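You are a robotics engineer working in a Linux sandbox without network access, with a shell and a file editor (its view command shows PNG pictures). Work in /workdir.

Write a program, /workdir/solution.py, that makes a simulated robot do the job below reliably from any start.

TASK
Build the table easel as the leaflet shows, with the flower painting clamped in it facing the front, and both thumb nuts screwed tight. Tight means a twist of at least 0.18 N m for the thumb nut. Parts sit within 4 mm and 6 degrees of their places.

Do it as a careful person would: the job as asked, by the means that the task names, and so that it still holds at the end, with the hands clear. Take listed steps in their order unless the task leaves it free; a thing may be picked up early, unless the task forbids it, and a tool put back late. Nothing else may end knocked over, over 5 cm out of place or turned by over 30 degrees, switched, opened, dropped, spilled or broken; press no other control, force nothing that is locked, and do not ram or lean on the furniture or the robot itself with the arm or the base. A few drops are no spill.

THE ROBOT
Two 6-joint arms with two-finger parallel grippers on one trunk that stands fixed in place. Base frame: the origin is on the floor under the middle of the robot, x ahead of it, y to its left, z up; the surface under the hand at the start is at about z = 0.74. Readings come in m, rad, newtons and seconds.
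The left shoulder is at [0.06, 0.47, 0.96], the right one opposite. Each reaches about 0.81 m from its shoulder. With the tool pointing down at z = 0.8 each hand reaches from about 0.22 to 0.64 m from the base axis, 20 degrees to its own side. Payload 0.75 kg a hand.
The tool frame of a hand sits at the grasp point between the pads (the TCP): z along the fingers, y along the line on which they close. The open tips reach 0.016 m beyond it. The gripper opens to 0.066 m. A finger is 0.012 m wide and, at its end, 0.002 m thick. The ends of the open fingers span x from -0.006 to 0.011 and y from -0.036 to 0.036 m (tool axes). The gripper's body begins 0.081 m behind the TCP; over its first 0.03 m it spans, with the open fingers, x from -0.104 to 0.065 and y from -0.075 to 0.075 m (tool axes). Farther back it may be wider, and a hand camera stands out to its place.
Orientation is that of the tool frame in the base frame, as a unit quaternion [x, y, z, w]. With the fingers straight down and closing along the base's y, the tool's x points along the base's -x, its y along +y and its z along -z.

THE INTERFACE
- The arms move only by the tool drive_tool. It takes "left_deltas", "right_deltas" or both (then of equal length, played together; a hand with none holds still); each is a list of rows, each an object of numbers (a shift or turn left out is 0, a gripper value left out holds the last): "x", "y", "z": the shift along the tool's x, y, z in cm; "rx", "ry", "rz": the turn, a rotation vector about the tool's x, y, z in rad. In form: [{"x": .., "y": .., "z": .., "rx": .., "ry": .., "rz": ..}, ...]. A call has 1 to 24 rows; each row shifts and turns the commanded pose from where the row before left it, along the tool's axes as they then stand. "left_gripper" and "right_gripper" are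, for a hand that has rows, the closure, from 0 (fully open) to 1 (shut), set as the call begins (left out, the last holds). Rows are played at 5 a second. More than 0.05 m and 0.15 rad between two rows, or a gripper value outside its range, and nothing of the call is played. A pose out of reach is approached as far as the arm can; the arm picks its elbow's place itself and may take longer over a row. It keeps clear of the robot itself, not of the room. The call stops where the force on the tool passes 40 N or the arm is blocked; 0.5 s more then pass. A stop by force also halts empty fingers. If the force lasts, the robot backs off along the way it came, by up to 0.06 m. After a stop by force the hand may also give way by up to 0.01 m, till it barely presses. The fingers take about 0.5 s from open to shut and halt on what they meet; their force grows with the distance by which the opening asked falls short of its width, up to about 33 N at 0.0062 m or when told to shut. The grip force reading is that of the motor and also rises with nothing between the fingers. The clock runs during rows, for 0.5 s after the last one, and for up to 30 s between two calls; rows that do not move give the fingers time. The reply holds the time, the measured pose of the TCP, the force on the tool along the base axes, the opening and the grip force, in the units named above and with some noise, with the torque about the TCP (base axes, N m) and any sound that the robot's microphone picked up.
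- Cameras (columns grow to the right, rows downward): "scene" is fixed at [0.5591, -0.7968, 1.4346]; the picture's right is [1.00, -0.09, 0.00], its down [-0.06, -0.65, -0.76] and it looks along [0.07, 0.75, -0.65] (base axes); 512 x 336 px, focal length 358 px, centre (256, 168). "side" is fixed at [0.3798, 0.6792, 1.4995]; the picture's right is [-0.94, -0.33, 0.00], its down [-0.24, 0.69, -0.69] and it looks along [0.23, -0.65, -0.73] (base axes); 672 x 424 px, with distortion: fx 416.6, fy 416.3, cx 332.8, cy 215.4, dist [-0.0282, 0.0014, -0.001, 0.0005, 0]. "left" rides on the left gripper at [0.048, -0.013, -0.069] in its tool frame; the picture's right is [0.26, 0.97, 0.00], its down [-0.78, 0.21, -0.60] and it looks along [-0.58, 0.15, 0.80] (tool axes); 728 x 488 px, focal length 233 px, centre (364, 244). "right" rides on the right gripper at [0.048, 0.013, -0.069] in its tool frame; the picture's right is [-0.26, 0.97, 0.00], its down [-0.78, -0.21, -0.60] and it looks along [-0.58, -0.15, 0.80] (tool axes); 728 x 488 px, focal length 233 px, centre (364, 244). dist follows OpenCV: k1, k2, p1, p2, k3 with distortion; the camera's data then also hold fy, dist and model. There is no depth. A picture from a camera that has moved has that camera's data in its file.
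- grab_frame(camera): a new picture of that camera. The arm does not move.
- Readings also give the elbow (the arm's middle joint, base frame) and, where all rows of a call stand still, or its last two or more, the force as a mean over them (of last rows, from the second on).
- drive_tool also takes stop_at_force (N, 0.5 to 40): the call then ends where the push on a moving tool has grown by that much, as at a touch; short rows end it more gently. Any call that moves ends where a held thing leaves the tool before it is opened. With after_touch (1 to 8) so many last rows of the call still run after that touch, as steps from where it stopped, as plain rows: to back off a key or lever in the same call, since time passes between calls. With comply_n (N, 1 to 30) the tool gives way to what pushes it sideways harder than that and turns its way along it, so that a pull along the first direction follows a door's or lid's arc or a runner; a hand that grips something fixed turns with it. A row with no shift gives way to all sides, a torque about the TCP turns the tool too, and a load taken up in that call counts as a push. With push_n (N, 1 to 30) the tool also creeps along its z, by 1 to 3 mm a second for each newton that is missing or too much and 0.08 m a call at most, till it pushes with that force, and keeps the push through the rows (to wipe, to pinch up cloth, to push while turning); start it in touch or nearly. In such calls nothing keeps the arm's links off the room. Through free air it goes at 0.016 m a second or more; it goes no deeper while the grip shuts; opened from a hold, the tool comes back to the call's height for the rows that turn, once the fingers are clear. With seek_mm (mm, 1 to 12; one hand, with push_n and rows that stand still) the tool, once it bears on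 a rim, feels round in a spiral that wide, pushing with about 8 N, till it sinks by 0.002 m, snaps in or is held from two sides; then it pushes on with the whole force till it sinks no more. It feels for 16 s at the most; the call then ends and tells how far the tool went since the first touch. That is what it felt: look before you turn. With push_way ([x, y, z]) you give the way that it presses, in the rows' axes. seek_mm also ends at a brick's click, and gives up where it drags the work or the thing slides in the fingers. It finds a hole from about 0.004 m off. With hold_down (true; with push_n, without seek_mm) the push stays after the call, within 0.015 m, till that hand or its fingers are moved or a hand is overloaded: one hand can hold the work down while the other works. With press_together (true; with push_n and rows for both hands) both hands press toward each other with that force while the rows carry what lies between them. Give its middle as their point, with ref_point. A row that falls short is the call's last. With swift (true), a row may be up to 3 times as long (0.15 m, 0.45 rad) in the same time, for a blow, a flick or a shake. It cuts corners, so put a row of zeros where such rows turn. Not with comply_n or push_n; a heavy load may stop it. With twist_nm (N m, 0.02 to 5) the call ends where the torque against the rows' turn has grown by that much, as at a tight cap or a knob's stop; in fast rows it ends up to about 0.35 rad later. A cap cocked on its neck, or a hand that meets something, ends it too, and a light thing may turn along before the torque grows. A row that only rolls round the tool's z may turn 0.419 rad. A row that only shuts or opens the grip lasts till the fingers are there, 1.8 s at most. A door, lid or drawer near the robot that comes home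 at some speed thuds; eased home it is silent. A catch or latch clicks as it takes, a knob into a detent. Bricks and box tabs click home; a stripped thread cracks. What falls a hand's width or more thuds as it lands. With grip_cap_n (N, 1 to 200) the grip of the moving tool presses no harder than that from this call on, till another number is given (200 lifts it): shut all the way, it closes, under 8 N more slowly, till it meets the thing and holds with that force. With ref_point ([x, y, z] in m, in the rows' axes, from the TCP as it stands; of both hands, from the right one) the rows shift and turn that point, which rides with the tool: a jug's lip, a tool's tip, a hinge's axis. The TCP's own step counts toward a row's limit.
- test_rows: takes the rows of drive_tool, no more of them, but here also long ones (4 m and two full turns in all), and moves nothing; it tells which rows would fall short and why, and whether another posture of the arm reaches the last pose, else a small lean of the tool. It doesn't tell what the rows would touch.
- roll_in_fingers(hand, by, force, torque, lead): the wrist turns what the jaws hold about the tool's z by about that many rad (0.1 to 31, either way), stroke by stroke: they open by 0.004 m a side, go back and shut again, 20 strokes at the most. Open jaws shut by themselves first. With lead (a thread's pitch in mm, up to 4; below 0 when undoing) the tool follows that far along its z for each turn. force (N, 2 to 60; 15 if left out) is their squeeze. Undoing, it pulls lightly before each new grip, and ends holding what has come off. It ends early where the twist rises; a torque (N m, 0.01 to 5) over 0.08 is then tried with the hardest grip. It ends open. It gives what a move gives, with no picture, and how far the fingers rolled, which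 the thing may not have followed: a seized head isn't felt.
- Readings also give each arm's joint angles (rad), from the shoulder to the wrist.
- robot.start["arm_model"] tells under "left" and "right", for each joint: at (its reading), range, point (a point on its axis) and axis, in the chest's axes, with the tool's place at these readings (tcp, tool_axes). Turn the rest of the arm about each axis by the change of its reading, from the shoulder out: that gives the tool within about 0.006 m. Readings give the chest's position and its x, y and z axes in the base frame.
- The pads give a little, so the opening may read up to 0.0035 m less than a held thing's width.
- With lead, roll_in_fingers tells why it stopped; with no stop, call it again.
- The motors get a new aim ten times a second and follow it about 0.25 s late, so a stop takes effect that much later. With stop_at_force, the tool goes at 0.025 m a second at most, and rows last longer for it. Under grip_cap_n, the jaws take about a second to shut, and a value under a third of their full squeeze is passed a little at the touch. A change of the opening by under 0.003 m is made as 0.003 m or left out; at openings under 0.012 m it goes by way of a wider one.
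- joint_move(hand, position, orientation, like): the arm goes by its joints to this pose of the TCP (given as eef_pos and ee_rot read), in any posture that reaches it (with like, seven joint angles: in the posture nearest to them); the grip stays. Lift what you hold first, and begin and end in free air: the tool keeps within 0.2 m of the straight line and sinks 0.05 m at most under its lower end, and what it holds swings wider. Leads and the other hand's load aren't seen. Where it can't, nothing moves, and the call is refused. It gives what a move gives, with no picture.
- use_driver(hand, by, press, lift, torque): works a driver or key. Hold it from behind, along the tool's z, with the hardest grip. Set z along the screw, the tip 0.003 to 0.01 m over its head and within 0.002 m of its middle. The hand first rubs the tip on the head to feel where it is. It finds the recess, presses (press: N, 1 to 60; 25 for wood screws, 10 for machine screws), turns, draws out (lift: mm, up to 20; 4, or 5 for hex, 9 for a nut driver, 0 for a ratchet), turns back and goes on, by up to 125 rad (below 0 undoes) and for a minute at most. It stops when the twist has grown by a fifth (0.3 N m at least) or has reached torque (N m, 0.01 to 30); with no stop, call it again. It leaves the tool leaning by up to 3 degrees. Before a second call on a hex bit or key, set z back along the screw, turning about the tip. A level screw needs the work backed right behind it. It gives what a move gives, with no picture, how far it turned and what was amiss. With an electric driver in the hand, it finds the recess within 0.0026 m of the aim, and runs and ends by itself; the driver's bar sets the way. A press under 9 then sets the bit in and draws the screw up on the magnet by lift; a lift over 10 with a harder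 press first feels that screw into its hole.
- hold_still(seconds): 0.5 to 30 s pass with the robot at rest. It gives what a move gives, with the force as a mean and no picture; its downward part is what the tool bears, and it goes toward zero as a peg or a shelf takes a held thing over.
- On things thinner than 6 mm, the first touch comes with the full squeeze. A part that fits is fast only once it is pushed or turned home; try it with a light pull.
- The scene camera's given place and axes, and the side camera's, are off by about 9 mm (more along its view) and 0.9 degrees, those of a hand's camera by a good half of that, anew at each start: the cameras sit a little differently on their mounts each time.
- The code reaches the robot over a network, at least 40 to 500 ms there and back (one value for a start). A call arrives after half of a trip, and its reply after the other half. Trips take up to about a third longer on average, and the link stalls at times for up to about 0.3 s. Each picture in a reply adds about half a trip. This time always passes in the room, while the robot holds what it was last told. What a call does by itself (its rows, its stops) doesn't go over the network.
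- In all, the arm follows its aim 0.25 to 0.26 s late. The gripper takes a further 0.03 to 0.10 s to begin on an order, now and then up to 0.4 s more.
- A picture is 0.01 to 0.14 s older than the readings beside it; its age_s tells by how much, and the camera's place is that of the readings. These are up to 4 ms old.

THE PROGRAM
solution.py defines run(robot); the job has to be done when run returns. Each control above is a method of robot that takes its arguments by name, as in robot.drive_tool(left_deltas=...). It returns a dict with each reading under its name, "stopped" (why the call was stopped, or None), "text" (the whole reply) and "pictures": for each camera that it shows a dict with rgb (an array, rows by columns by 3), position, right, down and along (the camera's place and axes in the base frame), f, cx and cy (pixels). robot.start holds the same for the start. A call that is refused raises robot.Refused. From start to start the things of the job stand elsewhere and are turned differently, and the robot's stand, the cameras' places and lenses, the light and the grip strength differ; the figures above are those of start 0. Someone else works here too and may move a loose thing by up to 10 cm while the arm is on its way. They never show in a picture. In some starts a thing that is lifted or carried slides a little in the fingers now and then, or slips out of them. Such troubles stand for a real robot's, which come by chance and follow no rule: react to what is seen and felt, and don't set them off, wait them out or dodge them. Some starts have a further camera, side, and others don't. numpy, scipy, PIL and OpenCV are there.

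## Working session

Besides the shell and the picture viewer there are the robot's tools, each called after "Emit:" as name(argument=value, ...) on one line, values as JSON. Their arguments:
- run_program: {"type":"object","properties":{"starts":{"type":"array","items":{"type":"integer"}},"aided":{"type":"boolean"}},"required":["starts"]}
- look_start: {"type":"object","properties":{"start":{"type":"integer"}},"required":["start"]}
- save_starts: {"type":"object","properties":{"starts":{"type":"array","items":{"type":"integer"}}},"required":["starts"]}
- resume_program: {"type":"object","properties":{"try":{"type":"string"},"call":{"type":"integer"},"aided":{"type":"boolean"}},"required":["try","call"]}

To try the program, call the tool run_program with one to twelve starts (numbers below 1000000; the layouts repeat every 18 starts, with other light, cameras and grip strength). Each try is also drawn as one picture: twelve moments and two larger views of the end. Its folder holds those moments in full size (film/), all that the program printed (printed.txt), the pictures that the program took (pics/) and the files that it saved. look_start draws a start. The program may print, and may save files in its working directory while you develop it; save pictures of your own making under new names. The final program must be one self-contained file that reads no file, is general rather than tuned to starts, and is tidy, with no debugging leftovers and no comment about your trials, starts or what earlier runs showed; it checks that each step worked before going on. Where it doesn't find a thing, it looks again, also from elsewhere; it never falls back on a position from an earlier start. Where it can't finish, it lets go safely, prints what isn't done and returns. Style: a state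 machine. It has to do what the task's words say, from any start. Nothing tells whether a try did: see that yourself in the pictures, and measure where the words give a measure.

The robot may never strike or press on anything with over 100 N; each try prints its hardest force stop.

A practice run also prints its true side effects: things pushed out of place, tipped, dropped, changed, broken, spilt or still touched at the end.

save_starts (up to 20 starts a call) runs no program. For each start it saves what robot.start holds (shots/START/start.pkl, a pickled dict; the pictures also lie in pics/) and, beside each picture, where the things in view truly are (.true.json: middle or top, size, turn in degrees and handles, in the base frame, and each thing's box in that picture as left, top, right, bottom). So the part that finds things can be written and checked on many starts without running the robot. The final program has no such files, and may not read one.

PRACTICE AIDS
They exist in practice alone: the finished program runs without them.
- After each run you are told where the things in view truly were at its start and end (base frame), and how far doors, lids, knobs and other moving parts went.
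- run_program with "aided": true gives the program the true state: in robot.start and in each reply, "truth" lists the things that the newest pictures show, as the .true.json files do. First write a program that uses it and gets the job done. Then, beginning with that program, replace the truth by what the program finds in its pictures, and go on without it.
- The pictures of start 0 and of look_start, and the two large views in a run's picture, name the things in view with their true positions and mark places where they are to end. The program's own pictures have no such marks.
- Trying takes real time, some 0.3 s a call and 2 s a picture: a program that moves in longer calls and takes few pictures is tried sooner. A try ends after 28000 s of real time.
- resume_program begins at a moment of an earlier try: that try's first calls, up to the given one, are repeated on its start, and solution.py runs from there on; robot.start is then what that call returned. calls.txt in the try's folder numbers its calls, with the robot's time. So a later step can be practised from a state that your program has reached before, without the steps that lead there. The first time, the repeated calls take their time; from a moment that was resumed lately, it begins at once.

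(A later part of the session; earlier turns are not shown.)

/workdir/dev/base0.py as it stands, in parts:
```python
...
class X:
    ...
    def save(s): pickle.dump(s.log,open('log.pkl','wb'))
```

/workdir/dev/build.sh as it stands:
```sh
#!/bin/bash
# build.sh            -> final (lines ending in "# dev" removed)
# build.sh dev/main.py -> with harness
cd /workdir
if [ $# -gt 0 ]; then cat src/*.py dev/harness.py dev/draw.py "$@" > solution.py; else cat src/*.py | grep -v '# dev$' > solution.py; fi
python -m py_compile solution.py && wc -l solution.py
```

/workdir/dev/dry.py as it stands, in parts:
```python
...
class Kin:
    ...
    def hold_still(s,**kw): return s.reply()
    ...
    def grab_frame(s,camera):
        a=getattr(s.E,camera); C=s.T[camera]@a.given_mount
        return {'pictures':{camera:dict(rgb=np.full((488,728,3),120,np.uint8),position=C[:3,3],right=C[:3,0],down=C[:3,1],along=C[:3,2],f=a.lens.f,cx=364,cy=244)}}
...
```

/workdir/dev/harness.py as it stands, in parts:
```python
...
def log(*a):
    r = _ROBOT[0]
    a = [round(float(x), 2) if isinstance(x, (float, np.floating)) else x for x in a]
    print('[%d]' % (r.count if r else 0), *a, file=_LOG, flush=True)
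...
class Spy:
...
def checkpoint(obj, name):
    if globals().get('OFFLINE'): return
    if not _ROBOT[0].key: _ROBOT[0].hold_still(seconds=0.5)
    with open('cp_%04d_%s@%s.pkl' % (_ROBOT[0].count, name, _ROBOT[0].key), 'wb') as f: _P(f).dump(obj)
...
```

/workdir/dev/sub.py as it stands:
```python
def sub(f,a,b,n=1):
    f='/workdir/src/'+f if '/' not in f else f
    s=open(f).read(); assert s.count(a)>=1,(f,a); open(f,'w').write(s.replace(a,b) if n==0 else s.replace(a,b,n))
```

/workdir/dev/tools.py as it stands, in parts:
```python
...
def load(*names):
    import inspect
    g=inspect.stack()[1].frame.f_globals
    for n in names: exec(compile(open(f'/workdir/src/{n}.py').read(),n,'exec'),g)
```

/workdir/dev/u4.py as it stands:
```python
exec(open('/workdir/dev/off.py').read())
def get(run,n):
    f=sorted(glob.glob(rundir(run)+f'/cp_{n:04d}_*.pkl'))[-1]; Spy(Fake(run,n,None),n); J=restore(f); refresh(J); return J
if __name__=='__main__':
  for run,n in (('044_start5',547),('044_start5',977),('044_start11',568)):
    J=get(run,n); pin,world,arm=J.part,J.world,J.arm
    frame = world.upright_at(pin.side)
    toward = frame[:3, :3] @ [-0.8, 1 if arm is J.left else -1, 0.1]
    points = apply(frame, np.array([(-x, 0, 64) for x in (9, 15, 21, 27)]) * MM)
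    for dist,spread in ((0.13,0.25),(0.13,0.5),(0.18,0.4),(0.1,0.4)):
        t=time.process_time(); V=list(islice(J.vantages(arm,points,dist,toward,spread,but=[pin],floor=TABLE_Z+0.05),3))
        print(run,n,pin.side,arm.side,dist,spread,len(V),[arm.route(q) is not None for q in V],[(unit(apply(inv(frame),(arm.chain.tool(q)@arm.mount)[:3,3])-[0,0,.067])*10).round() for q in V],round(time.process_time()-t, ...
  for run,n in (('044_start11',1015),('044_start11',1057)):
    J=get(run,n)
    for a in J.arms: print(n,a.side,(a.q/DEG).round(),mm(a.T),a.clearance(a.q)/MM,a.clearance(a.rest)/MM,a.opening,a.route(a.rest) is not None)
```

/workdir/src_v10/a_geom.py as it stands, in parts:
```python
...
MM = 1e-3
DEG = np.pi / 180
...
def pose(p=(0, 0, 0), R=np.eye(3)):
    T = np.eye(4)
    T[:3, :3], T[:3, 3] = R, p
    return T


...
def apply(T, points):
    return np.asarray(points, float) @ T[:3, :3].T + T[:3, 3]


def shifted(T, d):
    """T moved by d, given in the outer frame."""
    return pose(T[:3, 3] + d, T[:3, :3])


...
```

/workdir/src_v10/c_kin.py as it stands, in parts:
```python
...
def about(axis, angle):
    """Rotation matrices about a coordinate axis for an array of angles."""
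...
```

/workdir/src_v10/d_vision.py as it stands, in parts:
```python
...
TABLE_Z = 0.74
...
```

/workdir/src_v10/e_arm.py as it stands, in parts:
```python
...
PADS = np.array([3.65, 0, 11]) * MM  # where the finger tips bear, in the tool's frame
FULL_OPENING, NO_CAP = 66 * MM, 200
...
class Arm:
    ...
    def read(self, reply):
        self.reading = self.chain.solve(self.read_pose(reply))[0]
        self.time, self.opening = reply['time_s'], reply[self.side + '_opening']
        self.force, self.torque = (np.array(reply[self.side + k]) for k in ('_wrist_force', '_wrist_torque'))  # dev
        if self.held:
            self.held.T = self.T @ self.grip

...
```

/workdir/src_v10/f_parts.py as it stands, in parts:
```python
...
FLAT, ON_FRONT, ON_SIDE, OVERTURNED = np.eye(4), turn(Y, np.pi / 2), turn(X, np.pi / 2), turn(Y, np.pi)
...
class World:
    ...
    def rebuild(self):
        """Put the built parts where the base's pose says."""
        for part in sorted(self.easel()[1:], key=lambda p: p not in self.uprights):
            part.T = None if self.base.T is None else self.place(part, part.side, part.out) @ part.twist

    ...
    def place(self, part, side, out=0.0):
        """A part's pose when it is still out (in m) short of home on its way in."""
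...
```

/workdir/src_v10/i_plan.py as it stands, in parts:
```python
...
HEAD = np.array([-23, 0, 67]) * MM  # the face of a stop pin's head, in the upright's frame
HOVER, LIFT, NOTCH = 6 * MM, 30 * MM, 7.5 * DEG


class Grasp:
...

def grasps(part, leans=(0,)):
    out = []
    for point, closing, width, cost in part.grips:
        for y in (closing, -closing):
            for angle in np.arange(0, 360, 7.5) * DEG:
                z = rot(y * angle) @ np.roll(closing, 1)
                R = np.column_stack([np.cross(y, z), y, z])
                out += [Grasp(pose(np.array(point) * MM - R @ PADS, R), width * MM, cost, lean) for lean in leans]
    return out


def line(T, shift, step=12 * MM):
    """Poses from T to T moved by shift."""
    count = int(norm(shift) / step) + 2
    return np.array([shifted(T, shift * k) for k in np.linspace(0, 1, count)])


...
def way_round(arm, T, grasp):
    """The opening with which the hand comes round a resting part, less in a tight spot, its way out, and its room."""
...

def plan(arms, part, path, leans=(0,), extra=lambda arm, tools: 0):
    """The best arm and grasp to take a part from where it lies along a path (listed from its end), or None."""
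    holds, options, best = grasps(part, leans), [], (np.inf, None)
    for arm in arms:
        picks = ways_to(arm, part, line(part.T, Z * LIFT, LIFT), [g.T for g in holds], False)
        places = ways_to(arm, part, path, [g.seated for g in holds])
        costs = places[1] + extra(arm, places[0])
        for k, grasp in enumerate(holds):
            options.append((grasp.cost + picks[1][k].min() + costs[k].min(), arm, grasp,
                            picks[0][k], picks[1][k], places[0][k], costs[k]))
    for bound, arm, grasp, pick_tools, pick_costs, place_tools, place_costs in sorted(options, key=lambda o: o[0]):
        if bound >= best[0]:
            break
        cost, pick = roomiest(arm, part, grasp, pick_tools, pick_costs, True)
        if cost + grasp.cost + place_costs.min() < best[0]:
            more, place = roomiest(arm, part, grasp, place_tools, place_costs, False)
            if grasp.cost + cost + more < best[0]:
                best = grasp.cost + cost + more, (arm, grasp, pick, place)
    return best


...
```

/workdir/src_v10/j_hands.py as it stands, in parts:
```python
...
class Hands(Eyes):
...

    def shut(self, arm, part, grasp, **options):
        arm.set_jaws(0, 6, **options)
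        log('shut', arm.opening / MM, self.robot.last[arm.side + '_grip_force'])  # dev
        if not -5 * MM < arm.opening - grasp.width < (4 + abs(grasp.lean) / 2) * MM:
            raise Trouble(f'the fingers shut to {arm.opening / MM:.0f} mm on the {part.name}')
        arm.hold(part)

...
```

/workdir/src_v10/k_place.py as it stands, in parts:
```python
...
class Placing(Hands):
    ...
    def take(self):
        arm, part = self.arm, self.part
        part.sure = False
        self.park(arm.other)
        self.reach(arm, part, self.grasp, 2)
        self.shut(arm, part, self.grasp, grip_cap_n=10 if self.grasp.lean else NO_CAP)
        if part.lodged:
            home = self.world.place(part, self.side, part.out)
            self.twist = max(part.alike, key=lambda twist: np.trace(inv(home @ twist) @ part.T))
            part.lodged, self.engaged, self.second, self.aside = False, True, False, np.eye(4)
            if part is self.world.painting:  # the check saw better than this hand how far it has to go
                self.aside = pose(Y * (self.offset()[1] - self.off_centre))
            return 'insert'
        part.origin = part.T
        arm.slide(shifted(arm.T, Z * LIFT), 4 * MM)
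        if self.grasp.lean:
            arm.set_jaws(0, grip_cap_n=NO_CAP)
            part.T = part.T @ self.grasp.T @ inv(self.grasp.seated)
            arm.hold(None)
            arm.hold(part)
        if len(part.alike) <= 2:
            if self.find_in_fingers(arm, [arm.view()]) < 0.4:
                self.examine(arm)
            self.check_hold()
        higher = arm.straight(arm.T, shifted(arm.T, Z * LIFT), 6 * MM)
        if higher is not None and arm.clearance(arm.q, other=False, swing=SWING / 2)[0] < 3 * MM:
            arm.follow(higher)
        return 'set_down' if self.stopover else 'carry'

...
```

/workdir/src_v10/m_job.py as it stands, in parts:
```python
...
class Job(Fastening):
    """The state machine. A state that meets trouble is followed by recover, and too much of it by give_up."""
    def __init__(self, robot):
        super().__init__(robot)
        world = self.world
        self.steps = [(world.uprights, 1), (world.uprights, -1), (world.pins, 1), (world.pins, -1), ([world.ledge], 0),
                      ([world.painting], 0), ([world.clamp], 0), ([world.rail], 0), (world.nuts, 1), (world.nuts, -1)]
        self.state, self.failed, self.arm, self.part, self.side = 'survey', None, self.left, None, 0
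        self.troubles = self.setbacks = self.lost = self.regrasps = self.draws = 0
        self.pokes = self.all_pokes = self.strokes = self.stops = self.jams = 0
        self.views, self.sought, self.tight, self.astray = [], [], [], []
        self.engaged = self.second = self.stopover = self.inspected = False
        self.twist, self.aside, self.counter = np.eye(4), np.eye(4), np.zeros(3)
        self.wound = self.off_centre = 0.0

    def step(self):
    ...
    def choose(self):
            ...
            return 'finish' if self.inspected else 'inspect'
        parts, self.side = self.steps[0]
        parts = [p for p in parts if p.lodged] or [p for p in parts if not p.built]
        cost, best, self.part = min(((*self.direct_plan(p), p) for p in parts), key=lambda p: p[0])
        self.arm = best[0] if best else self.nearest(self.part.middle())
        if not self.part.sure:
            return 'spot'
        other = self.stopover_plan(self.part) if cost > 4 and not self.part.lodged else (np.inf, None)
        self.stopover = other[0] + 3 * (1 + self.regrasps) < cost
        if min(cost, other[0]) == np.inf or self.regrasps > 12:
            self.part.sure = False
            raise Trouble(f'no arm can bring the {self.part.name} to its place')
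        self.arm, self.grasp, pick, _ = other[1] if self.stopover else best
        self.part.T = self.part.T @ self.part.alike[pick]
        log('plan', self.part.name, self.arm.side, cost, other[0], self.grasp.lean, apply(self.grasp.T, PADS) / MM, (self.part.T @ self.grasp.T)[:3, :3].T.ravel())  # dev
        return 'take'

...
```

```bash
cd /workdir; cmp solution.py dev/final_v10.py && echo same; ls runs/072_start387 runs/072_start387/film; ls runs/072_start387/pics | tail -8; grep -n -i "left the tool" runs/072_start387/calls.txt | cut -c1-200; head -3 runs/072_start387/calls.txt | cut -c1-200; cat src/l_fasten.py
```

```text
same
runs/072_start387:
calls.txt
film
film.png
pics
printed.txt
solution.py

runs/072_start387/film:
00_0s.png
01_49s.png
02_95s.png
03_157s.png
04_299s.png
05_472s.png
06_663s.png
07_934s.png
08_1159s.png
09_1437s.png
10_1699s.png
11_2045s.png
673_right.json
673_right.png
676_right.json
676_right.png
679_right.json
679_right.png
681_right.json
681_right.png
1 5.5 s drive_tool
2 11.0 s drive_tool
3 11.8 s drive_tool


# ---------------------------------------------------------------- states: nuts and pins

TWISTS = 0.3, 0.22  # N m at which a stroke stops, the second if the fingers slip sooner; a nut is tight from 0.18 on
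PITCH = 1 * MM
PIN_REST = 300  # seconds after which the pins, which creep out under the ledge, are looked at again


class Fastening(Placing):
    def best_stroke(self, nut):
        holds = [g.T for g in grasps(nut) if g.cost == 0 and g.T[1, 1] > 0 and -0.8 < g.T[2, 2] < -0.3]
        strokes = [(sweep(arm, nut, hold), arm) for arm in self.arms for hold in holds]
        stroke, arm = max(strokes, key=lambda s: min(len(s[0]), 19) - 4 * abs(s[0][0][2, 2] + 0.65)
                          + 2 * self.troubles * self.dice.random())
        spare = max(len(stroke) - 17, 0) // 2
        return stroke[spare:len(stroke) - spare], arm

    def grip_nut(self):
        """Bring an open hand round the nut, at the start of its longest stroke."""
        nut = self.part
        nut.twist = np.eye(4)
        self.world.rebuild()
        self.stroke, self.arm = self.best_stroke(nut)
        arm, tools = self.arm, nut.T @ self.stroke
        log('stroke', arm.side, len(tools), np.arccos(-tools[0, 2, 2]) / DEG)  # dev
        out = way_out(arm, tools[0], 42 * MM, [nut])[0]
        if len(tools) < 3 or out is None:
            raise Trouble('no hand can turn the thumb nut')
        self.park(arm.other)
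        arm.set_jaws(42 * MM)
        arm.travel(arm.chain.solve(shifted(tools[0], out))[0])
        arm.claim = list(arm.chain.solve(tools[::2])[0])
        self.second = self.second_eye(arm, nut.T[:3, 3] - 2 * MM * Z, 0.3 * Z)
        arm.claim = []
        for share in (0.4, 0.0):
            self.see_nut()
            arm.slide(shifted(nut.T @ self.stroke[0], out * share), 6 * MM)
        self.strokes = self.jams = 0
        return 'turn_nut'

    def see_nut(self):
        nut, views = self.part, self.both_views()
        match, error = self.locate(nut, views)
        snap('nut', views, self.world, 3, at=nut.middle(), half=110)  # dev
        if match < 0.25:
            raise Trouble('the thumb nut does not show on its stud')
        nut.out = float(np.clip(error[2] * MM, 0, nut.fit.mouth))

    def turn_nut(self):
        """One stroke: shut, turn clockwise, open and go back. A nut that is down and stops two strokes is tight."""
        arm, nut = self.arm, self.part
        frame = pose(nut.T[:3, 3], self.world.place(nut, nut.side)[:3, :3])
        arm.settle(frame @ self.stroke[0], (1.0, 2), frame, 3)
        before, fine = arm.T, nut.out < 1.5 * MM
        angles = np.arange(1, (len(self.stroke) - 1) * (1 + fine) + 1) * NOTCH / (1 + fine)
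        tools = np.array([frame @ pose(-Z * MM) @ turn(Z, -angle) @ self.stroke[0] for angle in angles])
        arm.asked, twist = 0, TWISTS[int(self.wound > 14 * np.pi)]
        stopped = not arm.follow(arm.chain.solve(tools)[0], False, ease=False, wait=3, twist_nm=twist)
        turned, span = -gap(arm.T, before)[3:] @ frame[:3, 2], arm.opening
        torque = arm.torque[2]  # dev
        twisted = stopped and 'torque' in arm.halt
        arm.asked = 42 * MM
        back = [frame @ turn(Z, -angle) @ self.stroke[0] for angle in np.linspace(turned, 0, int(turned / NOTCH) + 2)]
        arm.follow(arm.chain.solve(np.array(back[1:]))[0], wait=3)
        nut.out = max(nut.out - PITCH * turned / (2 * np.pi), 0)
        self.strokes, self.wound = self.strokes + 1, self.wound + turned
        log('turn', self.strokes, turned / DEG, span / MM, torque, nut.out / MM, twisted, round(arm.time))  # dev
        if abs(span - 27 * MM) > 4 * MM or stopped and not twisted:
            raise Trouble(f'a stroke on the thumb nut failed: {arm.halt or "the fingers missed it"}')
        if twisted or self.strokes % 3 == 1:
            self.see_nut()
        self.stops += twisted and nut.out < 2 * MM
        self.jams += twisted and nut.out >= 2 * MM
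        if self.stops > 1:
            self.tight.append(nut)
            self.troubles, self.stops, self.wound, nut.out = 0, 0, 0.0, 0.0
        elif self.jams > 3 or self.wound > (24 + 4 * self.troubles) * np.pi:
            raise Trouble(f'the thumb nut does not come down; it is {nut.out / MM:.1f} mm high')
        elif not self.pins_due(1.3):
            return 'turn_nut'
        self.let_go(arm, nut)
        self.park(arm.other)
        self.park(arm)
        return 'choose'

    def pins_due(self, patience=1.0):
        return [pin for pin in self.world.pins if pin.built and self.left.time - pin.seen > PIN_REST * patience]

    def side_view(self, pin):
        """A view of a pin from the front and one side, under the ledge."""
        frame = self.world.upright_at(pin.side)
        points = apply(frame, np.array([(-x, 0, 64) for x in (9, 15, 21, 27)]) * MM)
        own, other = self.arms[::pin.side * (-1) ** self.troubles]
        for self.arm, distance in ((own, 0.13), (own, 0.17), (other, 0.15), (own, 0.23), (other, 0.23)):
            toward = frame[:3, :3] @ [-0.8, 1 if self.arm is self.left else -1, 0.1]
            self.park(self.arm.other)
            view = self.look(self.arm, points, distance, toward, 2 * distance + 0.05 * self.troubles, but=[pin],
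                             floor=TABLE_Z + 0.05)
            if view:
                return view
        raise Trouble('no camera gets a view of the stop pin')

    def see_pin(self):
        """See how far a pin stands out."""
        pin, world, view = self.part, self.world, self.side_view(self.part)
        arm = self.arm
        if self.sight_easel(view) < 0.35:  # much of it lies in the ledge's shadow
            raise Trouble('the easel is not where it was')
        match, pin.out = standing_out(pin, view, world)
        log('pin', pin.side, arm.side, match, pin.out / MM, (apply(inv(world.upright_at(pin.side)), view.T[:3, 3]) - [0, 0, 0.067]) * 100, self.true_out(pin))  # dev
        snap('pin', [view], world, 4, at=pin.middle(), half=70)  # dev
        if match < 0.35:
            raise Trouble('the stop pin does not show in its hole')
        allowed = ((0.6 if self.inspected else 1.2) + 0.5 * self.pokes) * MM
        if pin.out > allowed and self.pokes < 5 and self.all_pokes < 24:
            return 'press_pin'
        pin.seen, self.pokes, self.troubles = arm.time, 0, 0
        self.park(arm)
        return 'choose'

    def best_poke(self, pin):
        frame, (poses, faults), best = self.world.upright_at(pin.side), pokes(), (np.inf, None, None)
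        tools = np.stack([frame @ pose(-X * out * MM) @ poses for out in (0, 8, 16, 26)], axis=1)
        for arm in self.arms:
            askew = 1 - unit((frame[:3, 3] - arm.chain.shoulder) * [1, 1, 0]) @ frame[:3, 0]
            chance = 0.5 * (self.troubles + self.pokes) * (self.dice.random(len(poses)) + self.dice.random())
            costs = awkwardness(arm, tools) + faults + 3 * askew + chance
            for k in np.argsort(costs):
                if costs[k] < best[0]:
                    room = arm.clearance(arm.chain.solve(tools[k])[0], 0, [pin], False, False, 9 * MM).min()
                    best = min(best, (costs[k] + cramp(room + 1 * MM), arm, poses[k]), key=lambda b: b[0])
        return best

    def press_pin(self):
        """Press a pin home with the tips of the shut fingers, stirring a little so that it does not jam."""
        pin, world = self.part, self.world
        cost, arm, poke = self.best_poke(pin)
        log('poke', pin.side, arm and arm.side, cost, poke is not None and poke[:3, :3].T.ravel())  # dev
        if cost == np.inf:
            raise Trouble('no finger can reach the stop pin')
        self.pokes, self.all_pokes = self.pokes + 1, self.all_pokes + 1
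        self.arm, clear = arm, max(pin.out / MM + 6, 12)

        def tool(out, y=0.0, z=0.0):
            return world.upright_at(pin.side) @ pose(np.array([-out, y, z]) * MM) @ poke

        def tip():
            return (apply(inv(world.upright_at(pin.side)) @ arm.T @ inv(poke), HEAD) - HEAD) / MM

        self.park(arm.other)
        self.park(arm)
        arm.set_jaws(0)
        arm.travel(arm.chain.solve(tool(26))[0])
        for out in (26, clear + 2):
            arm.settle(tool(out), (2, 2))
            self.watch(arm, [arm.view()])
        for out in np.linspace(clear - 2, pin.out / MM - 1.5, 5):
            arm.follow([arm.chain.solve(tool(out))[0]], out > pin.out / MM + 2, ease=False)
            log('  poke', out, tip())  # dev
        push = 0.0
        for k in range(10):
            before = tip()
            if before[0] > 2 or abs(before[1]) > 5:
                break
            push = min(push + 1.5, 7)
            q = arm.chain.solve(tool(-before[0] - 1.5 - push / 3, 0, before[2] / 2 + 1 + (-1) ** k))[0]
            arm.follow([arm.bearing(q, push * world.upright_at(pin.side)[:3, 0])], False, ease=False)
            log('  stir', push, tip())  # dev
            push -= 1.5 * (tip()[0] - before[0] > 1) + 1.5 * (tip()[1] * np.sign(arm.chain.shoulder[1]) > 2)
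        arm.slide(tool(26), 6 * MM)
        self.park(arm)
        return 'see_pin'

    def true_out(self, pin):  # dev
        T = self.robot.truth  # dev
        T = (T['things'] if isinstance(T, dict) else T) or []  # dev
        b = [x for x in T if x['name'] == 'easel base']  # dev
        D = [(np.array(x['centre']) - b[0]['centre']) @ about(2, (b[0]['yaw'] + 90) * DEG) / MM for x in T if b and x['name'] == 'stop pin']  # dev
        return [round(float(-d[0] - 1), 1) for d in D if d[1] * pin.side > 0], b and (b[0]['centre'][:2], b[0]['yaw'])  # dev
```

View /workdir/runs/072_start387/film.png

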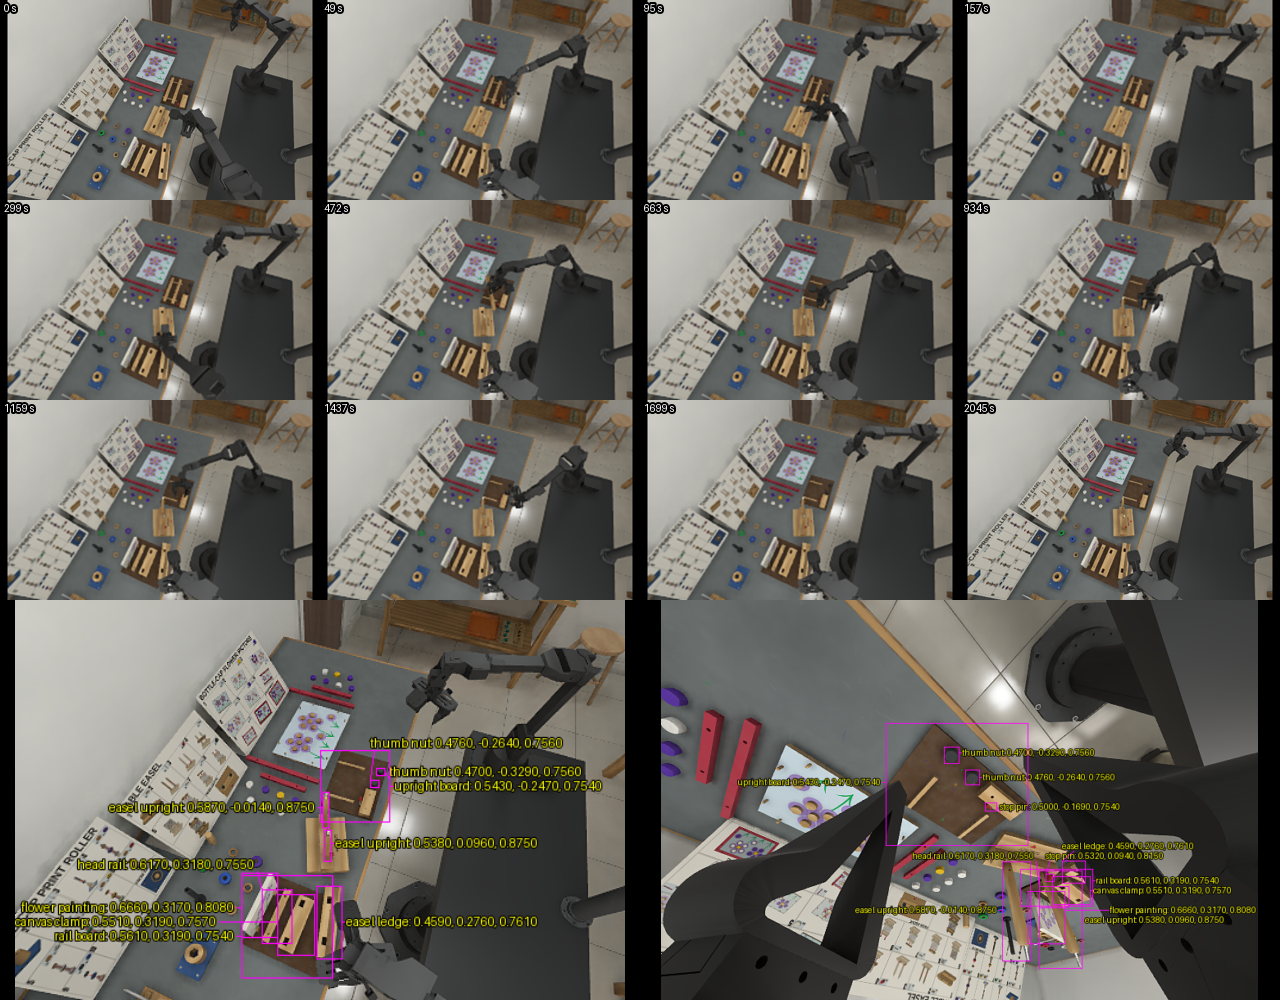

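```bash
cd /workdir; python - <<'E'
from PIL import Image
import glob,json,numpy as np
fs=sorted(glob.glob('runs/072_start387/pics/*_right.png'))[-6:]
print(json.load(open(fs[-1][:-4]+'.json')))
S=Image.new('RGB',(1500,1000))
for k,f in enumerate(fs):
    c=json.load(open(f[:-4]+'.json')); p=np.array([0.5,-0.169,0.754])-c['position']
    u=c['cx']+c['f']*(p@c['right'])/(p@c['along']); v=c['cy']+c['f']*(p@c['down'])/(p@c['along'])
    S.paste(Image.open(f).crop((int(u-90),int(v-90),int(u+90),int(v+90))).resize((500,500),Image.LANCZOS),(500*(k%3),500*(k//3)))
S.save('/tmp/a.jpg')
E
sed -n '/^class Body/,/^def /p;/^class Shape/,/^class /p' src/b_shapes.py | head -70
```

```text
{'position': [0.4758, -0.2219, 0.891], 'right': [-0.0787, 0.91, 0.4071], 'down': [0.759, -0.2101, 0.6164], 'along': [0.6464, 0.3575, -0.6741], 'f': 233.3, 'cx': 364.0, 'cy': 244.0, 'age_s': 0.094}
class Shape:
    """A union of solids, with points along its edges."""

    def __init__(self, solids, step=1.0 * MM):
        self.solids = solids
        self.planes = np.vstack([s.planes for s in solids])
        sizes = [len(s.planes) for s in solids]
        self.first = np.cumsum([0] + sizes[:-1])
        self.owner = np.repeat(np.arange(len(solids)), sizes)
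        self.material = np.array([s.material for s in solids])
        self.corners = np.vstack([s.corners for s in solids])
        self.low, self.high = self.corners.min(0), self.corners.max(0)
        self.edges = np.array([e for s in solids for e in s.edges]).reshape(-1, 4, 3)
        counts = np.ceil(np.linalg.norm(self.edges[:, 1] - self.edges[:, 0], axis=1) / step).astype(int)
        self.edge = np.repeat(np.arange(len(counts)), counts)
        self.share = np.concatenate([(np.arange(n) + 0.5) / n for n in counts] + [[]])
        e = self.edges[self.edge]
        self.points = e[:, 0] + self.share[:, None] * (e[:, 1] - e[:, 0])
        self.steps = (e[:, 1] - e[:, 0]) / counts[self.edge, None]
        self.normals = e[:, 2:]
        self.smooth = np.sum(e[:, 2] * e[:, 3], axis=1) > 0.88
        self.hull = self.points[np.unique(np.round(self.points / (10 * MM)), axis=0, return_index=True)[1]]

    def cast(self, origin, rays):
        """For each ray: how far it goes, and the normal and material that it meets."""
        far, normal, material = np.full(len(rays), np.inf), np.zeros((len(rays), 3)), np.zeros(len(rays), int)
        safe = np.where(np.abs(rays) < 1e-9, 1e-9, rays)
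        a, b = (self.low - origin) / safe, (self.high - origin) / safe
        near = np.flatnonzero(np.maximum(np.minimum(a, b).max(1), 0) <= np.maximum(a, b).min(1))
        if len(near):
            slope = rays[near] @ self.planes[:, :3].T
            slope[np.abs(slope) < 1e-9] = 1e-9
            t = -(self.planes[:, :3] @ origin + self.planes[:, 3]) / slope
            entering = np.where(slope < 0, t, -np.inf)
            enter = np.maximum.reduceat(entering, self.first, axis=1)
            leave = np.minimum.reduceat(np.where(slope > 0, t, np.inf), self.first, axis=1)
            enter[(enter > leave) | (enter < 0)] = np.inf
            solid = enter.argmin(1)
            face = np.where(self.owner == solid[:, None], entering, -np.inf).argmax(1)
            far[near], normal[near], material[near] = enter.min(1), self.planes[face, :3], self.material[solid]
        return far, normal, material

    def distance(self, points):
        """A lower bound of each point's distance, below 0 inside."""
        d = points @ self.planes[:, :3].T + self.planes[:, 3]
        return np.maximum.reduceat(d, self.first, axis=1).min(1)


class Body:
class Body:
    """A shape at a pose; T is None while nobody knows where it is."""

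    def __init__(self, name, shape, T=None):
        self.name, self.shape, self.T = name, shape, T

    def middle(self):
        return apply(self.T, (self.shape.low + self.shape.high) / 2)

    def corners(self):
        return apply(self.T, self.shape.corners)
```

View /tmp/a.jpg

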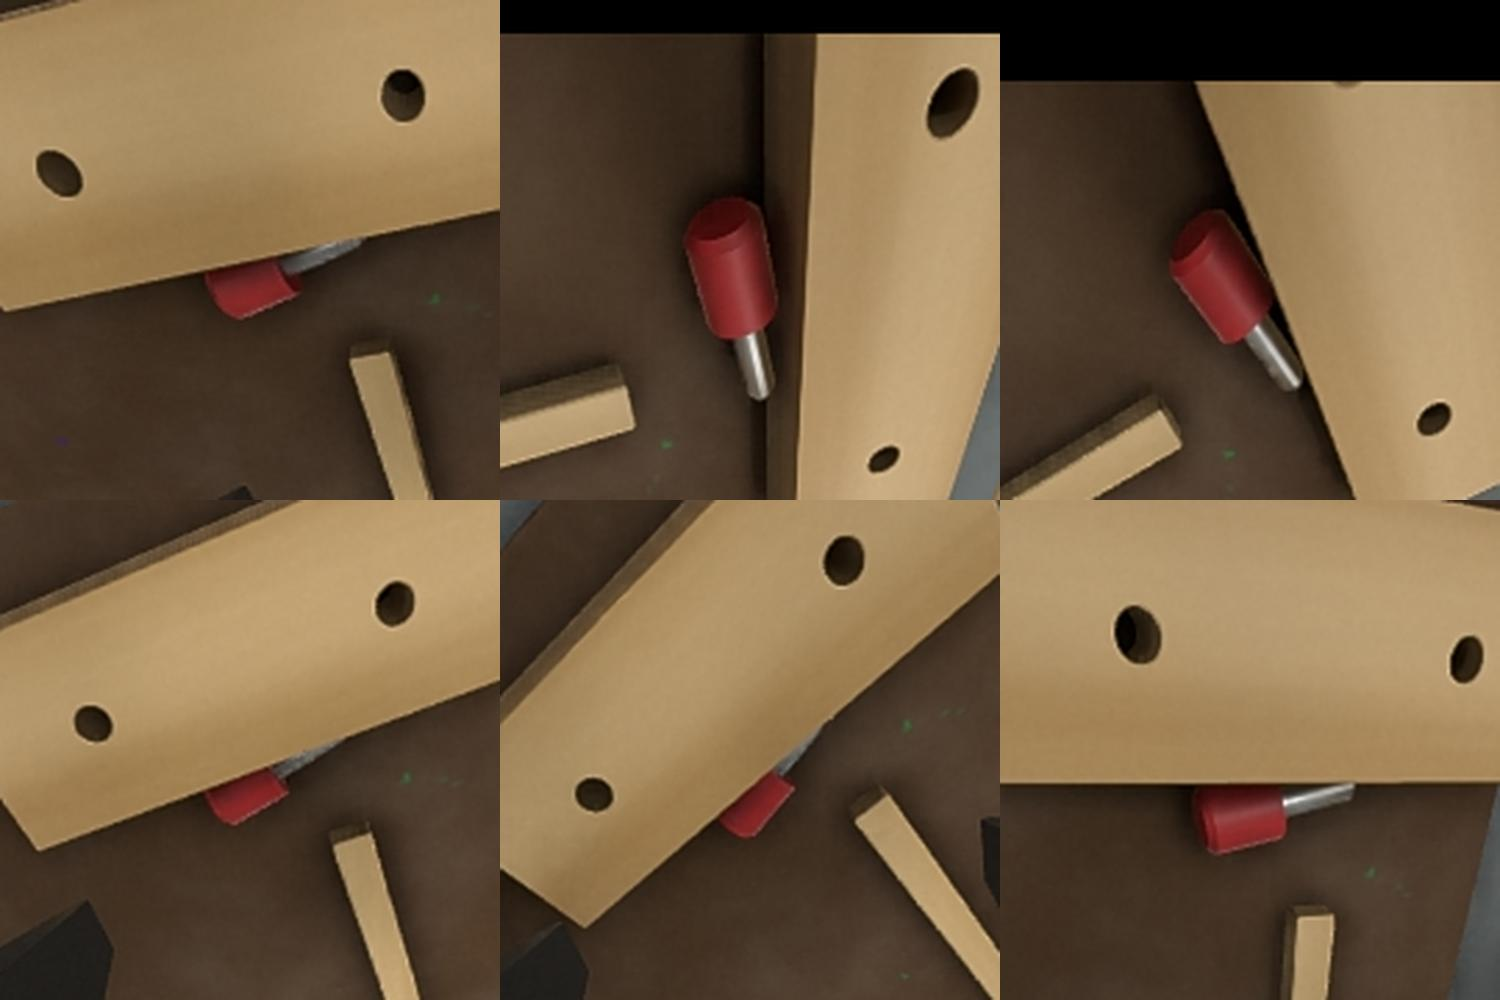

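```bash
cd /workdir; grep -n "grasps(\|plan(\|linking_costs(" src/*.py | grep -v "^src/[a-z_]*.py:[0-9]*:def" | cut -c1-190; cat > dev/u55.py <<'E'
exec(open('/workdir/dev/u4.py').read().split("if __name__")[0])
np.set_printoptions(precision=2,suppress=True,linewidth=200)
J=get('070_start344',380); w=J.world; pin=[p for p in w.pins if not p.built][0]; B=w.boards[0].T
normal=pin.grips
def lay(frame,x,y,z,yaw): pin.T=frame@pose(np.array([x,y,z+6.5])*MM,about(2,yaw*DEG))@ON_FRONT@pose(-Z*17*MM)
cases=[('387',B,-38.6,80,8,-79),('parallel',B,-38.4,60,8,-90),('reverse',B,-38.6,60,8,79),('block end',B,-65,18.4,8,0),('rib',B,40,78.4,8,0),('board edge',B,106.6,0,0,90),('base front',w.base.T,-81.6,0,0,90),('base side',w.base.T,-30,-106.6,0,180)]
for name,*c in cases:
    lay(*c); out=[name]
    for label,g in (('side',normal),('ends',[((x,0,17),Z,34,x/2) for x in (0,1.5,3)])):
        pin.grips=g; t=time.process_time()
        cost,b=plan(J.arms,pin,line(shifted(pin.T,Z*0.03),Z*LIFT,LIFT))
        if b:
            T=pin.T@pin.alike[b[2]]@b[1].T; o,_,room=way_round(b[0],T,b[1])
            out+=[label,round(cost,1),b[0].side,'room',round(room/MM,1),'gape',round(o/MM),apply(b[1].T,PADS)/MM,T[:3,2]]
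        else: out+=[label,'none']
        out+=['%.0fs |'%(time.process_time()-t)]
    print(*out,flush=True)
E
timeout 280 python dev/u55.py
```

```text
src/i_plan.py:102:    holds, options, best = grasps(part, leans), [], (np.inf, None)
src/i_plan.py:155:    holds, least = grasps(part, leans), np.full(len(places), np.inf)
src/k_place.py:38:    def direct_plan(self, part):
src/k_place.py:40:            cost, best = plan(self.arms, part, self.way_in(part, self.side), leans, self.blindness(part))
src/k_place.py:62:        return places, linking_costs(lying, self.arms, part, self.way_in(part, self.side), False)
src/k_place.py:64:    def stopover_plan(self, part):
src/k_place.py:67:        hither = linking_costs(places, self.arms, part, line(part.T, Z * LIFT, LIFT), True, part.leans)
src/k_place.py:71:                cost, option = plan(self.arms, part, line(places[k], Z * LIFT, LIFT), part.leans)
src/k_place.py:139:                cost += min(plan(self.arms, part, self.way_in(part, self.side))[0], 20) + droop / LIFT
src/l_fasten.py:12:        holds = [g.T for g in grasps(nut) if g.cost == 0 and g.T[1, 1] > 0 and -0.8 < g.T[2, 2] < -0.3]
src/m_job.py:110:        path, holds = [nudged(base.T, gap(goal, base.T) * k) for k in np.linspace(0, 1, 5)], grasps(base, base.leans)
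src/m_job.py:171:        cost, best, self.part = min(((*self.direct_plan(p), p) for p in parts), key=lambda p: p[0])
src/m_job.py:175:        other = self.stopover_plan(self.part) if cost > 4 and not self.part.lodged else (np.inf, None)
387 side none 2s | ends none 13s |
parallel side none 2s | ends 4.3 right room 2.3 gape 50 [ 3.  0. 17.] [-0.13  0.01 -0.99] 27s |
reverse side none 2s | ends 16.5 right room -1.7 gape 43 [ 3.  0. 17.] [-0.25  0.07 -0.97] 16s |
block end side none 3s | ends 3.0 right room 3.4 gape 50 [ 3.  0. 17.] [-0.   -0.08 -1.  ] 53s |
rib side none 1s | ends 4.9 right room 2.2 gape 50 [ 3.  0. 17.] [ 0.02  0.35 -0.94] 24s |
board edge side none 1s | ends 6.8 right room 1.6 gape 43 [ 3.  0. 17.] [ 0.38 -0.02 -0.92] 18s |
base front side none 1s | ends 7.3 right room 1.4 gape 43 [ 3.  0. 17.] [ 0.4   0.16 -0.9 ] 39s |
base side side none 1s | ends none 0s |
```

Emit:
save_starts(starts=[387])

```text
shots/387: start.pkl, pics/000_scene.true.json, pics/000_right.true.json, pics/000_left.true.json, pics/000_side.true.json
```

```bash
cd /workdir; cat > /tmp/p3.py <<'E'
exec(open('/workdir/dev/sub.py').read())
sub('i_plan.py', """def grasps(part, leans=(0,)):
    out = []
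    for point, closing, width, cost in part.grips:
""", """def grasps(part, leans=(0,), spots=None):
    out = []
    for point, closing, width, cost in spots or part.grips:
""")
sub('i_plan.py', "def plan(arms, part, path, leans=(0,), extra=lambda arm, tools: 0):", "def plan(arms, part, path, leans=(0,), extra=lambda arm, tools: 0, spots=None):")
sub('i_plan.py', "holds, options, best = grasps(part, leans), [], (np.inf, None)", "holds, options, best = grasps(part, leans, spots), [], (np.inf, None)")
sub('i_plan.py', """HOVER, LIFT, NOTCH = 6 * MM, 30 * MM, 7.5 * DEG
""", """HOVER, LIFT, NOTCH = 6 * MM, 30 * MM, 7.5 * DEG
BY_ITS_ENDS = [((x, 0, 17), Z, 34, x * x / 5) for x in (1, 3, 4.5, 6)]  # for a stop pin that lies against something
""")
sub('j_hands.py', """    def shut(self, arm, part, grasp, **options):
""", """    def shut(self, arm, part, grasp, give=5 * MM, **options):
""")
sub('j_hands.py', "if not -5 * MM < arm.opening - grasp.width", "if not -give < arm.opening - grasp.width")
sub('k_place.py', """        self.shut(arm, part, self.grasp, grip_cap_n=10 if self.grasp.lean else NO_CAP)
""", """        if self.endwise:  # the head alone will do, if a finger passes the thin tip
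            self.shut(arm, part, self.grasp, 22 * MM, grip_cap_n=8)
        else:
            self.shut(arm, part, self.grasp, grip_cap_n=10 if self.grasp.lean else NO_CAP)
""")
sub('m_job.py', """        self.stopover = other[0] + 3 * (1 + self.regrasps) < cost
""", """        self.endwise = self.part in world.pins and not self.part.lodged and min(cost, other[0]) == np.inf
        if self.endwise:
            other = plan(self.arms, self.part, line(shifted(self.part.T, Z * LIFT), Z * LIFT, LIFT), spots=BY_ITS_ENDS)
        self.stopover = other[0] + 3 * (1 + self.regrasps) < cost
""")
sub('m_job.py', "self.engaged = self.second = self.stopover = self.inspected = False", "self.engaged = self.second = self.stopover = self.endwise = self.inspected = False")
E
python /tmp/p3.py
python - <<'E'
import re
s=open('/workdir/dev/u55.py').read()
s=s.replace("(('side',normal),('ends',[((x,0,17),Z,34,x/2) for x in (0,1.5,3)]))","(('ends',BY_ITS_ENDS),)").replace("for name,*c in cases:","for name,*c in cases[:1]+cases[2:3]:")
open('/workdir/dev/u55.py','w').write(s)
E
timeout 200 python dev/u55.py; sed -n 300,400p runs/072_start387/calls.txt | awk '{printf "%s:%s%s ", $1,int($2),substr($4,1,1)}'; echo; ls runs/072_start387/pics | grep png | awk -F_ '$1>300 && $1<440' | tr '\n' ' '; python -c "
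import pickle; s=pickle.load(open('/workdir/shots/387/start.pkl','rb')); print(list(s))"
```

```text
387 ends 16.9 right room 0.5 gape 43 [ 6.  0. 17.] [-0.13 -0.01 -0.99] 17s |
reverse ends 14.7 right room 1.0 gape 43 [ 6.  0. 17.] [-0.21  0.06 -0.98] 21s |
300:656d 301:657d 302:660d 303:662d 304:663g 305:671d 306:676d 307:684d 308:684g 309:684g 310:685g 311:688d 312:689d 313:691d 314:692d 315:692g 316:692g 317:695d 318:696d 319:697d 320:697g 321:697g 322:700d 323:701d 324:702d 325:703d 326:704d 327:705d 328:706d 329:707d 330:708d 331:709d 332:711d 333:711g 334:711g 335:713d 336:714d 337:715d 338:716d 339:717d 340:717g 341:718g 342:720d 343:721d 344:721g 345:721g 346:724d 347:724g 348:724g 349:726d 350:726g 351:727g 352:729d 353:730d 354:731d 355:732d 356:735d 357:736g 358:736g 359:742d 360:748d 361:753d 362:754d 363:760d 364:764d 365:764g 366:771d 367:775d 368:779d 369:785d 370:786d 371:787g 372:789d 373:789g 374:791d 375:792d 376:793d 377:796d 378:799d 379:799g 380:807d 381:810d 382:811d 383:814d 384:820d 385:822d 386:823d 387:829d 388:830d 389:830g 390:836d 391:838d 392:838g 393:843d 394:843g 395:853d 396:853g 397:860d 398:863d 399:863g 400:883d 
301_right.png 302_left.png 310_right.png 311_left.png 317_right.png 318_left.png 326_right.png 329_right.png 333_right.png 335_right.png 338_right.png 341_right.png 348_left.png 352_left.png 353_right.png 354_left.png 359_right.png 360_left.png 364_right.png 366_left.png 378_right.png 379_left.png 385_right.png 386_left.png 389_right.png 390_left.png 392_right.png 393_left.png 395_right.png 396_left.png 403_right.png 404_left.png 411_left.png 418_right.png 420_right.png 426_left.png 437_right.png ['stopped', 'text', 'time_s', 'left_eef_pos', 'left_ee_rot', 'left_wrist_force', 'left_wrist_torque', 'left_opening', 'left_grip_force',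 'left_joint angles', 'left_elbow', 'right_eef_pos', 'right_ee_rot', 'right_wrist_force', 'right_wrist_torque', 'right_opening', 'right_grip_force', 'right_joint angles', 'right_elbow', 'chest position', 'chest axes', 'pictures', 'arm_model']
```

```bash
cd /workdir; cat > dev/main387.py <<'E'
def run(robot):
    start = pickle.load(open('/workdir/shots/387/start.pkl', 'rb'))
    robot = Spy(robot, 400)
    reply = robot.hold_still(seconds=0.5)
    pics = {s: robot.grab_frame(camera=s)['pictures'][s] for s in ('left', 'right')}
    robot.start = dict(start, **{k: v for k, v in reply.items() if k != 'pictures'}); robot.start['pictures'] = pics
    job = Job(robot); w = job.world
    w.base.T = pose([0.5625 - 0.003, 0.041 + 0.003, TABLE_Z], about(2, 24 * DEG))
    for p, s in ((w.uprights[0], 1), (w.uprights[1], -1), (w.pins[0], 1)):
        p.built, p.side, p.seen = True, s, np.inf
        p.T = w.place(p, s)
    job.steps = job.steps[3:]; job.draws = 6
    cal = job.calibrate
    def calibrate():
        v = cal(); w.rebuild(); return v
    job.calibrate = calibrate
    while job.state and len(job.steps) > 6 and job.setbacks < 8:
        log('==', job.state, 't=%d' % job.left.time)
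        first = job.state == 'survey'
        job.step()
        if first: w.edge = 0.594 - 0.19; w.pins[1].origin = w.base.T
        if job.state in ('choose', 'recover'):
            keep = job.views; job.views = []
            checkpoint(job, '%s3' % job.state); job.views = keep
    log('END', job.state, job.setbacks)
E
dev/build.sh dev/main387.py
```

```text
2921 solution.py
```

Emit:
resume_program(try="072_start387", call=400, aided=true)

```text
start 387: the program crashed; ended at 1081 s after 63 calls; force stops 0; side effects: none; picture: runs/074_start387/film.png
truly, at the start (base frame, m): easel upright middle [0.551, -0.247, 0.763], turned -177.0 degrees; stop pin middle [0.505, -0.123, 0.765], turned 23.0 degrees; easel upright middle [0.615, -0.244, 0.763], turned -177.0 degrees; stop pin middle [0.649, -0.205, 0.757], turned 13.0 degrees; easel ledge middle [0.459, 0.276, 0.761], turned -76.0 degrees; flower painting middle [0.666, 0.317, 0.808], turned -91.0 degrees; canvas clamp middle [0.551, 0.319, 0.757], turned -91.0 degrees; head rail middle [0.617, 0.318, 0.755], turned -91.0 degrees; thumb nut middle [0.476, -0.264, 0.756], turned 35.0 degrees; thumb nut middle [0.47, -0.329, 0.756], turned 157.0 degrees; easel base middle [0.594, 0.045, 0.765], turned -90.0 degrees; rail board middle [0.561, 0.319, 0.754], turned -91.0 degrees; violet print cap middle [0.759, 0.185, 0.746], turned -90.0 degrees; upright board middle [0.543, -0.247, 0.754], turned -87.0 degrees; white bottle cap middle [0.759, -0.019, 0.746], turned 77.0 degrees; cork ring middle [0.744, 0.275, 0.744], turned 90.0 degrees
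truly, at the end (base frame, m): easel upright middle [0.538, 0.096, 0.875], turned -66.0 degrees; stop pin middle [0.532, 0.094, 0.815], turned 111.0 degrees; easel upright middle [0.587, -0.014, 0.875], turned -66.0 degrees; stop pin middle [0.5, -0.169, 0.754], turned 14.0 degrees; easel ledge middle [0.459, 0.276, 0.761], turned -76.0 degrees; flower painting middle [0.666, 0.317, 0.808], turned -91.0 degrees; canvas clamp middle [0.551, 0.319, 0.757], turned -91.0 degrees; head rail middle [0.617, 0.318, 0.755], turned -91.0 degrees; thumb nut middle [0.476, -0.264, 0.756], turned 35.0 degrees; thumb nut middle [0.47, -0.329, 0.756], turned 157.0 degrees; upright board middle [0.543, -0.247, 0.754], turned -87.0 degrees; rail board middle [0.561, 0.319, 0.754], turned -91.0 degrees
survey: 'Part' object has no attribute 'worth'
Traceback (most recent call last):
  File "solution.py", line 2920, in run
    checkpoint(job, '%s3' % job.state); job.views = keep
    ~~~~~~~~~~^^^^^^^^^^^^^^^^^^^^^^^^
  File "solution.py", line 2832, in checkpoint
    with open('cp_%04d_%s@%s.pkl' % (_ROBOT[0].count, name, _ROBOT[0].key), 'wb') as f: _P(f).dump(obj)
                                                                                        ~~~~~~~~~~^^^^^
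AttributeError: Can't get local object 'run.<locals>.calibrate'
```

```bash
cd /workdir; python - <<'E'
s=open('/workdir/dev/main387.py').read()
s=s.replace("    job.steps = job.steps[3:]","    for p in w.parts: p.worth = 1\n    job.steps = job.steps[3:]").replace("if first: w.edge","if first: del job.calibrate; w.edge")
open('/workdir/dev/main387.py','w').write(s)
E
dev/build.sh dev/main387.py
```

```text
2922 solution.py
```

Emit:
resume_program(try="072_start387", call=400, aided=true)

```text
start 387: the program ran to its end; ended at 1374 s after 146 calls; force stops 0; side effects: none; picture: runs/075_start387/film.png
truly, at the start (base frame, m): easel upright middle [0.551, -0.247, 0.763], turned -177.0 degrees; stop pin middle [0.505, -0.123, 0.765], turned 23.0 degrees; easel upright middle [0.615, -0.244, 0.763], turned -177.0 degrees; stop pin middle [0.649, -0.205, 0.757], turned 13.0 degrees; easel ledge middle [0.459, 0.276, 0.761], turned -76.0 degrees; flower painting middle [0.666, 0.317, 0.808], turned -91.0 degrees; canvas clamp middle [0.551, 0.319, 0.757], turned -91.0 degrees; head rail middle [0.617, 0.318, 0.755], turned -91.0 degrees; thumb nut middle [0.476, -0.264, 0.756], turned 35.0 degrees; thumb nut middle [0.47, -0.329, 0.756], turned 157.0 degrees; easel base middle [0.594, 0.045, 0.765], turned -90.0 degrees; rail board middle [0.561, 0.319, 0.754], turned -91.0 degrees; violet print cap middle [0.759, 0.185, 0.746], turned -90.0 degrees; upright board middle [0.543, -0.247, 0.754], turned -87.0 degrees; white bottle cap middle [0.759, -0.019, 0.746], turned 77.0 degrees; cork ring middle [0.744, 0.275, 0.744], turned 90.0 degrees
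truly, at the end (base frame, m): easel upright middle [0.538, 0.096, 0.875], turned -66.0 degrees; stop pin middle [0.532, 0.094, 0.815], turned 110.0 degrees; easel upright middle [0.587, -0.014, 0.875], turned -66.0 degrees; stop pin middle [0.581, -0.016, 0.815], turned -65.0 degrees; easel ledge middle [0.459, 0.276, 0.761], turned -76.0 degrees; flower painting middle [0.666, 0.317, 0.808], turned -91.0 degrees; canvas clamp middle [0.551, 0.319, 0.757], turned -91.0 degrees; head rail middle [0.617, 0.318, 0.755], turned -91.0 degrees; thumb nut middle [0.475, -0.264, 0.756], turned 36.0 degrees; thumb nut middle [0.469, -0.33, 0.756], turned 157.0 degrees; rail board middle [0.561, 0.319, 0.754], turned -91.0 degrees; upright board middle [0.542, -0.247, 0.754], turned -87.0 degrees
```

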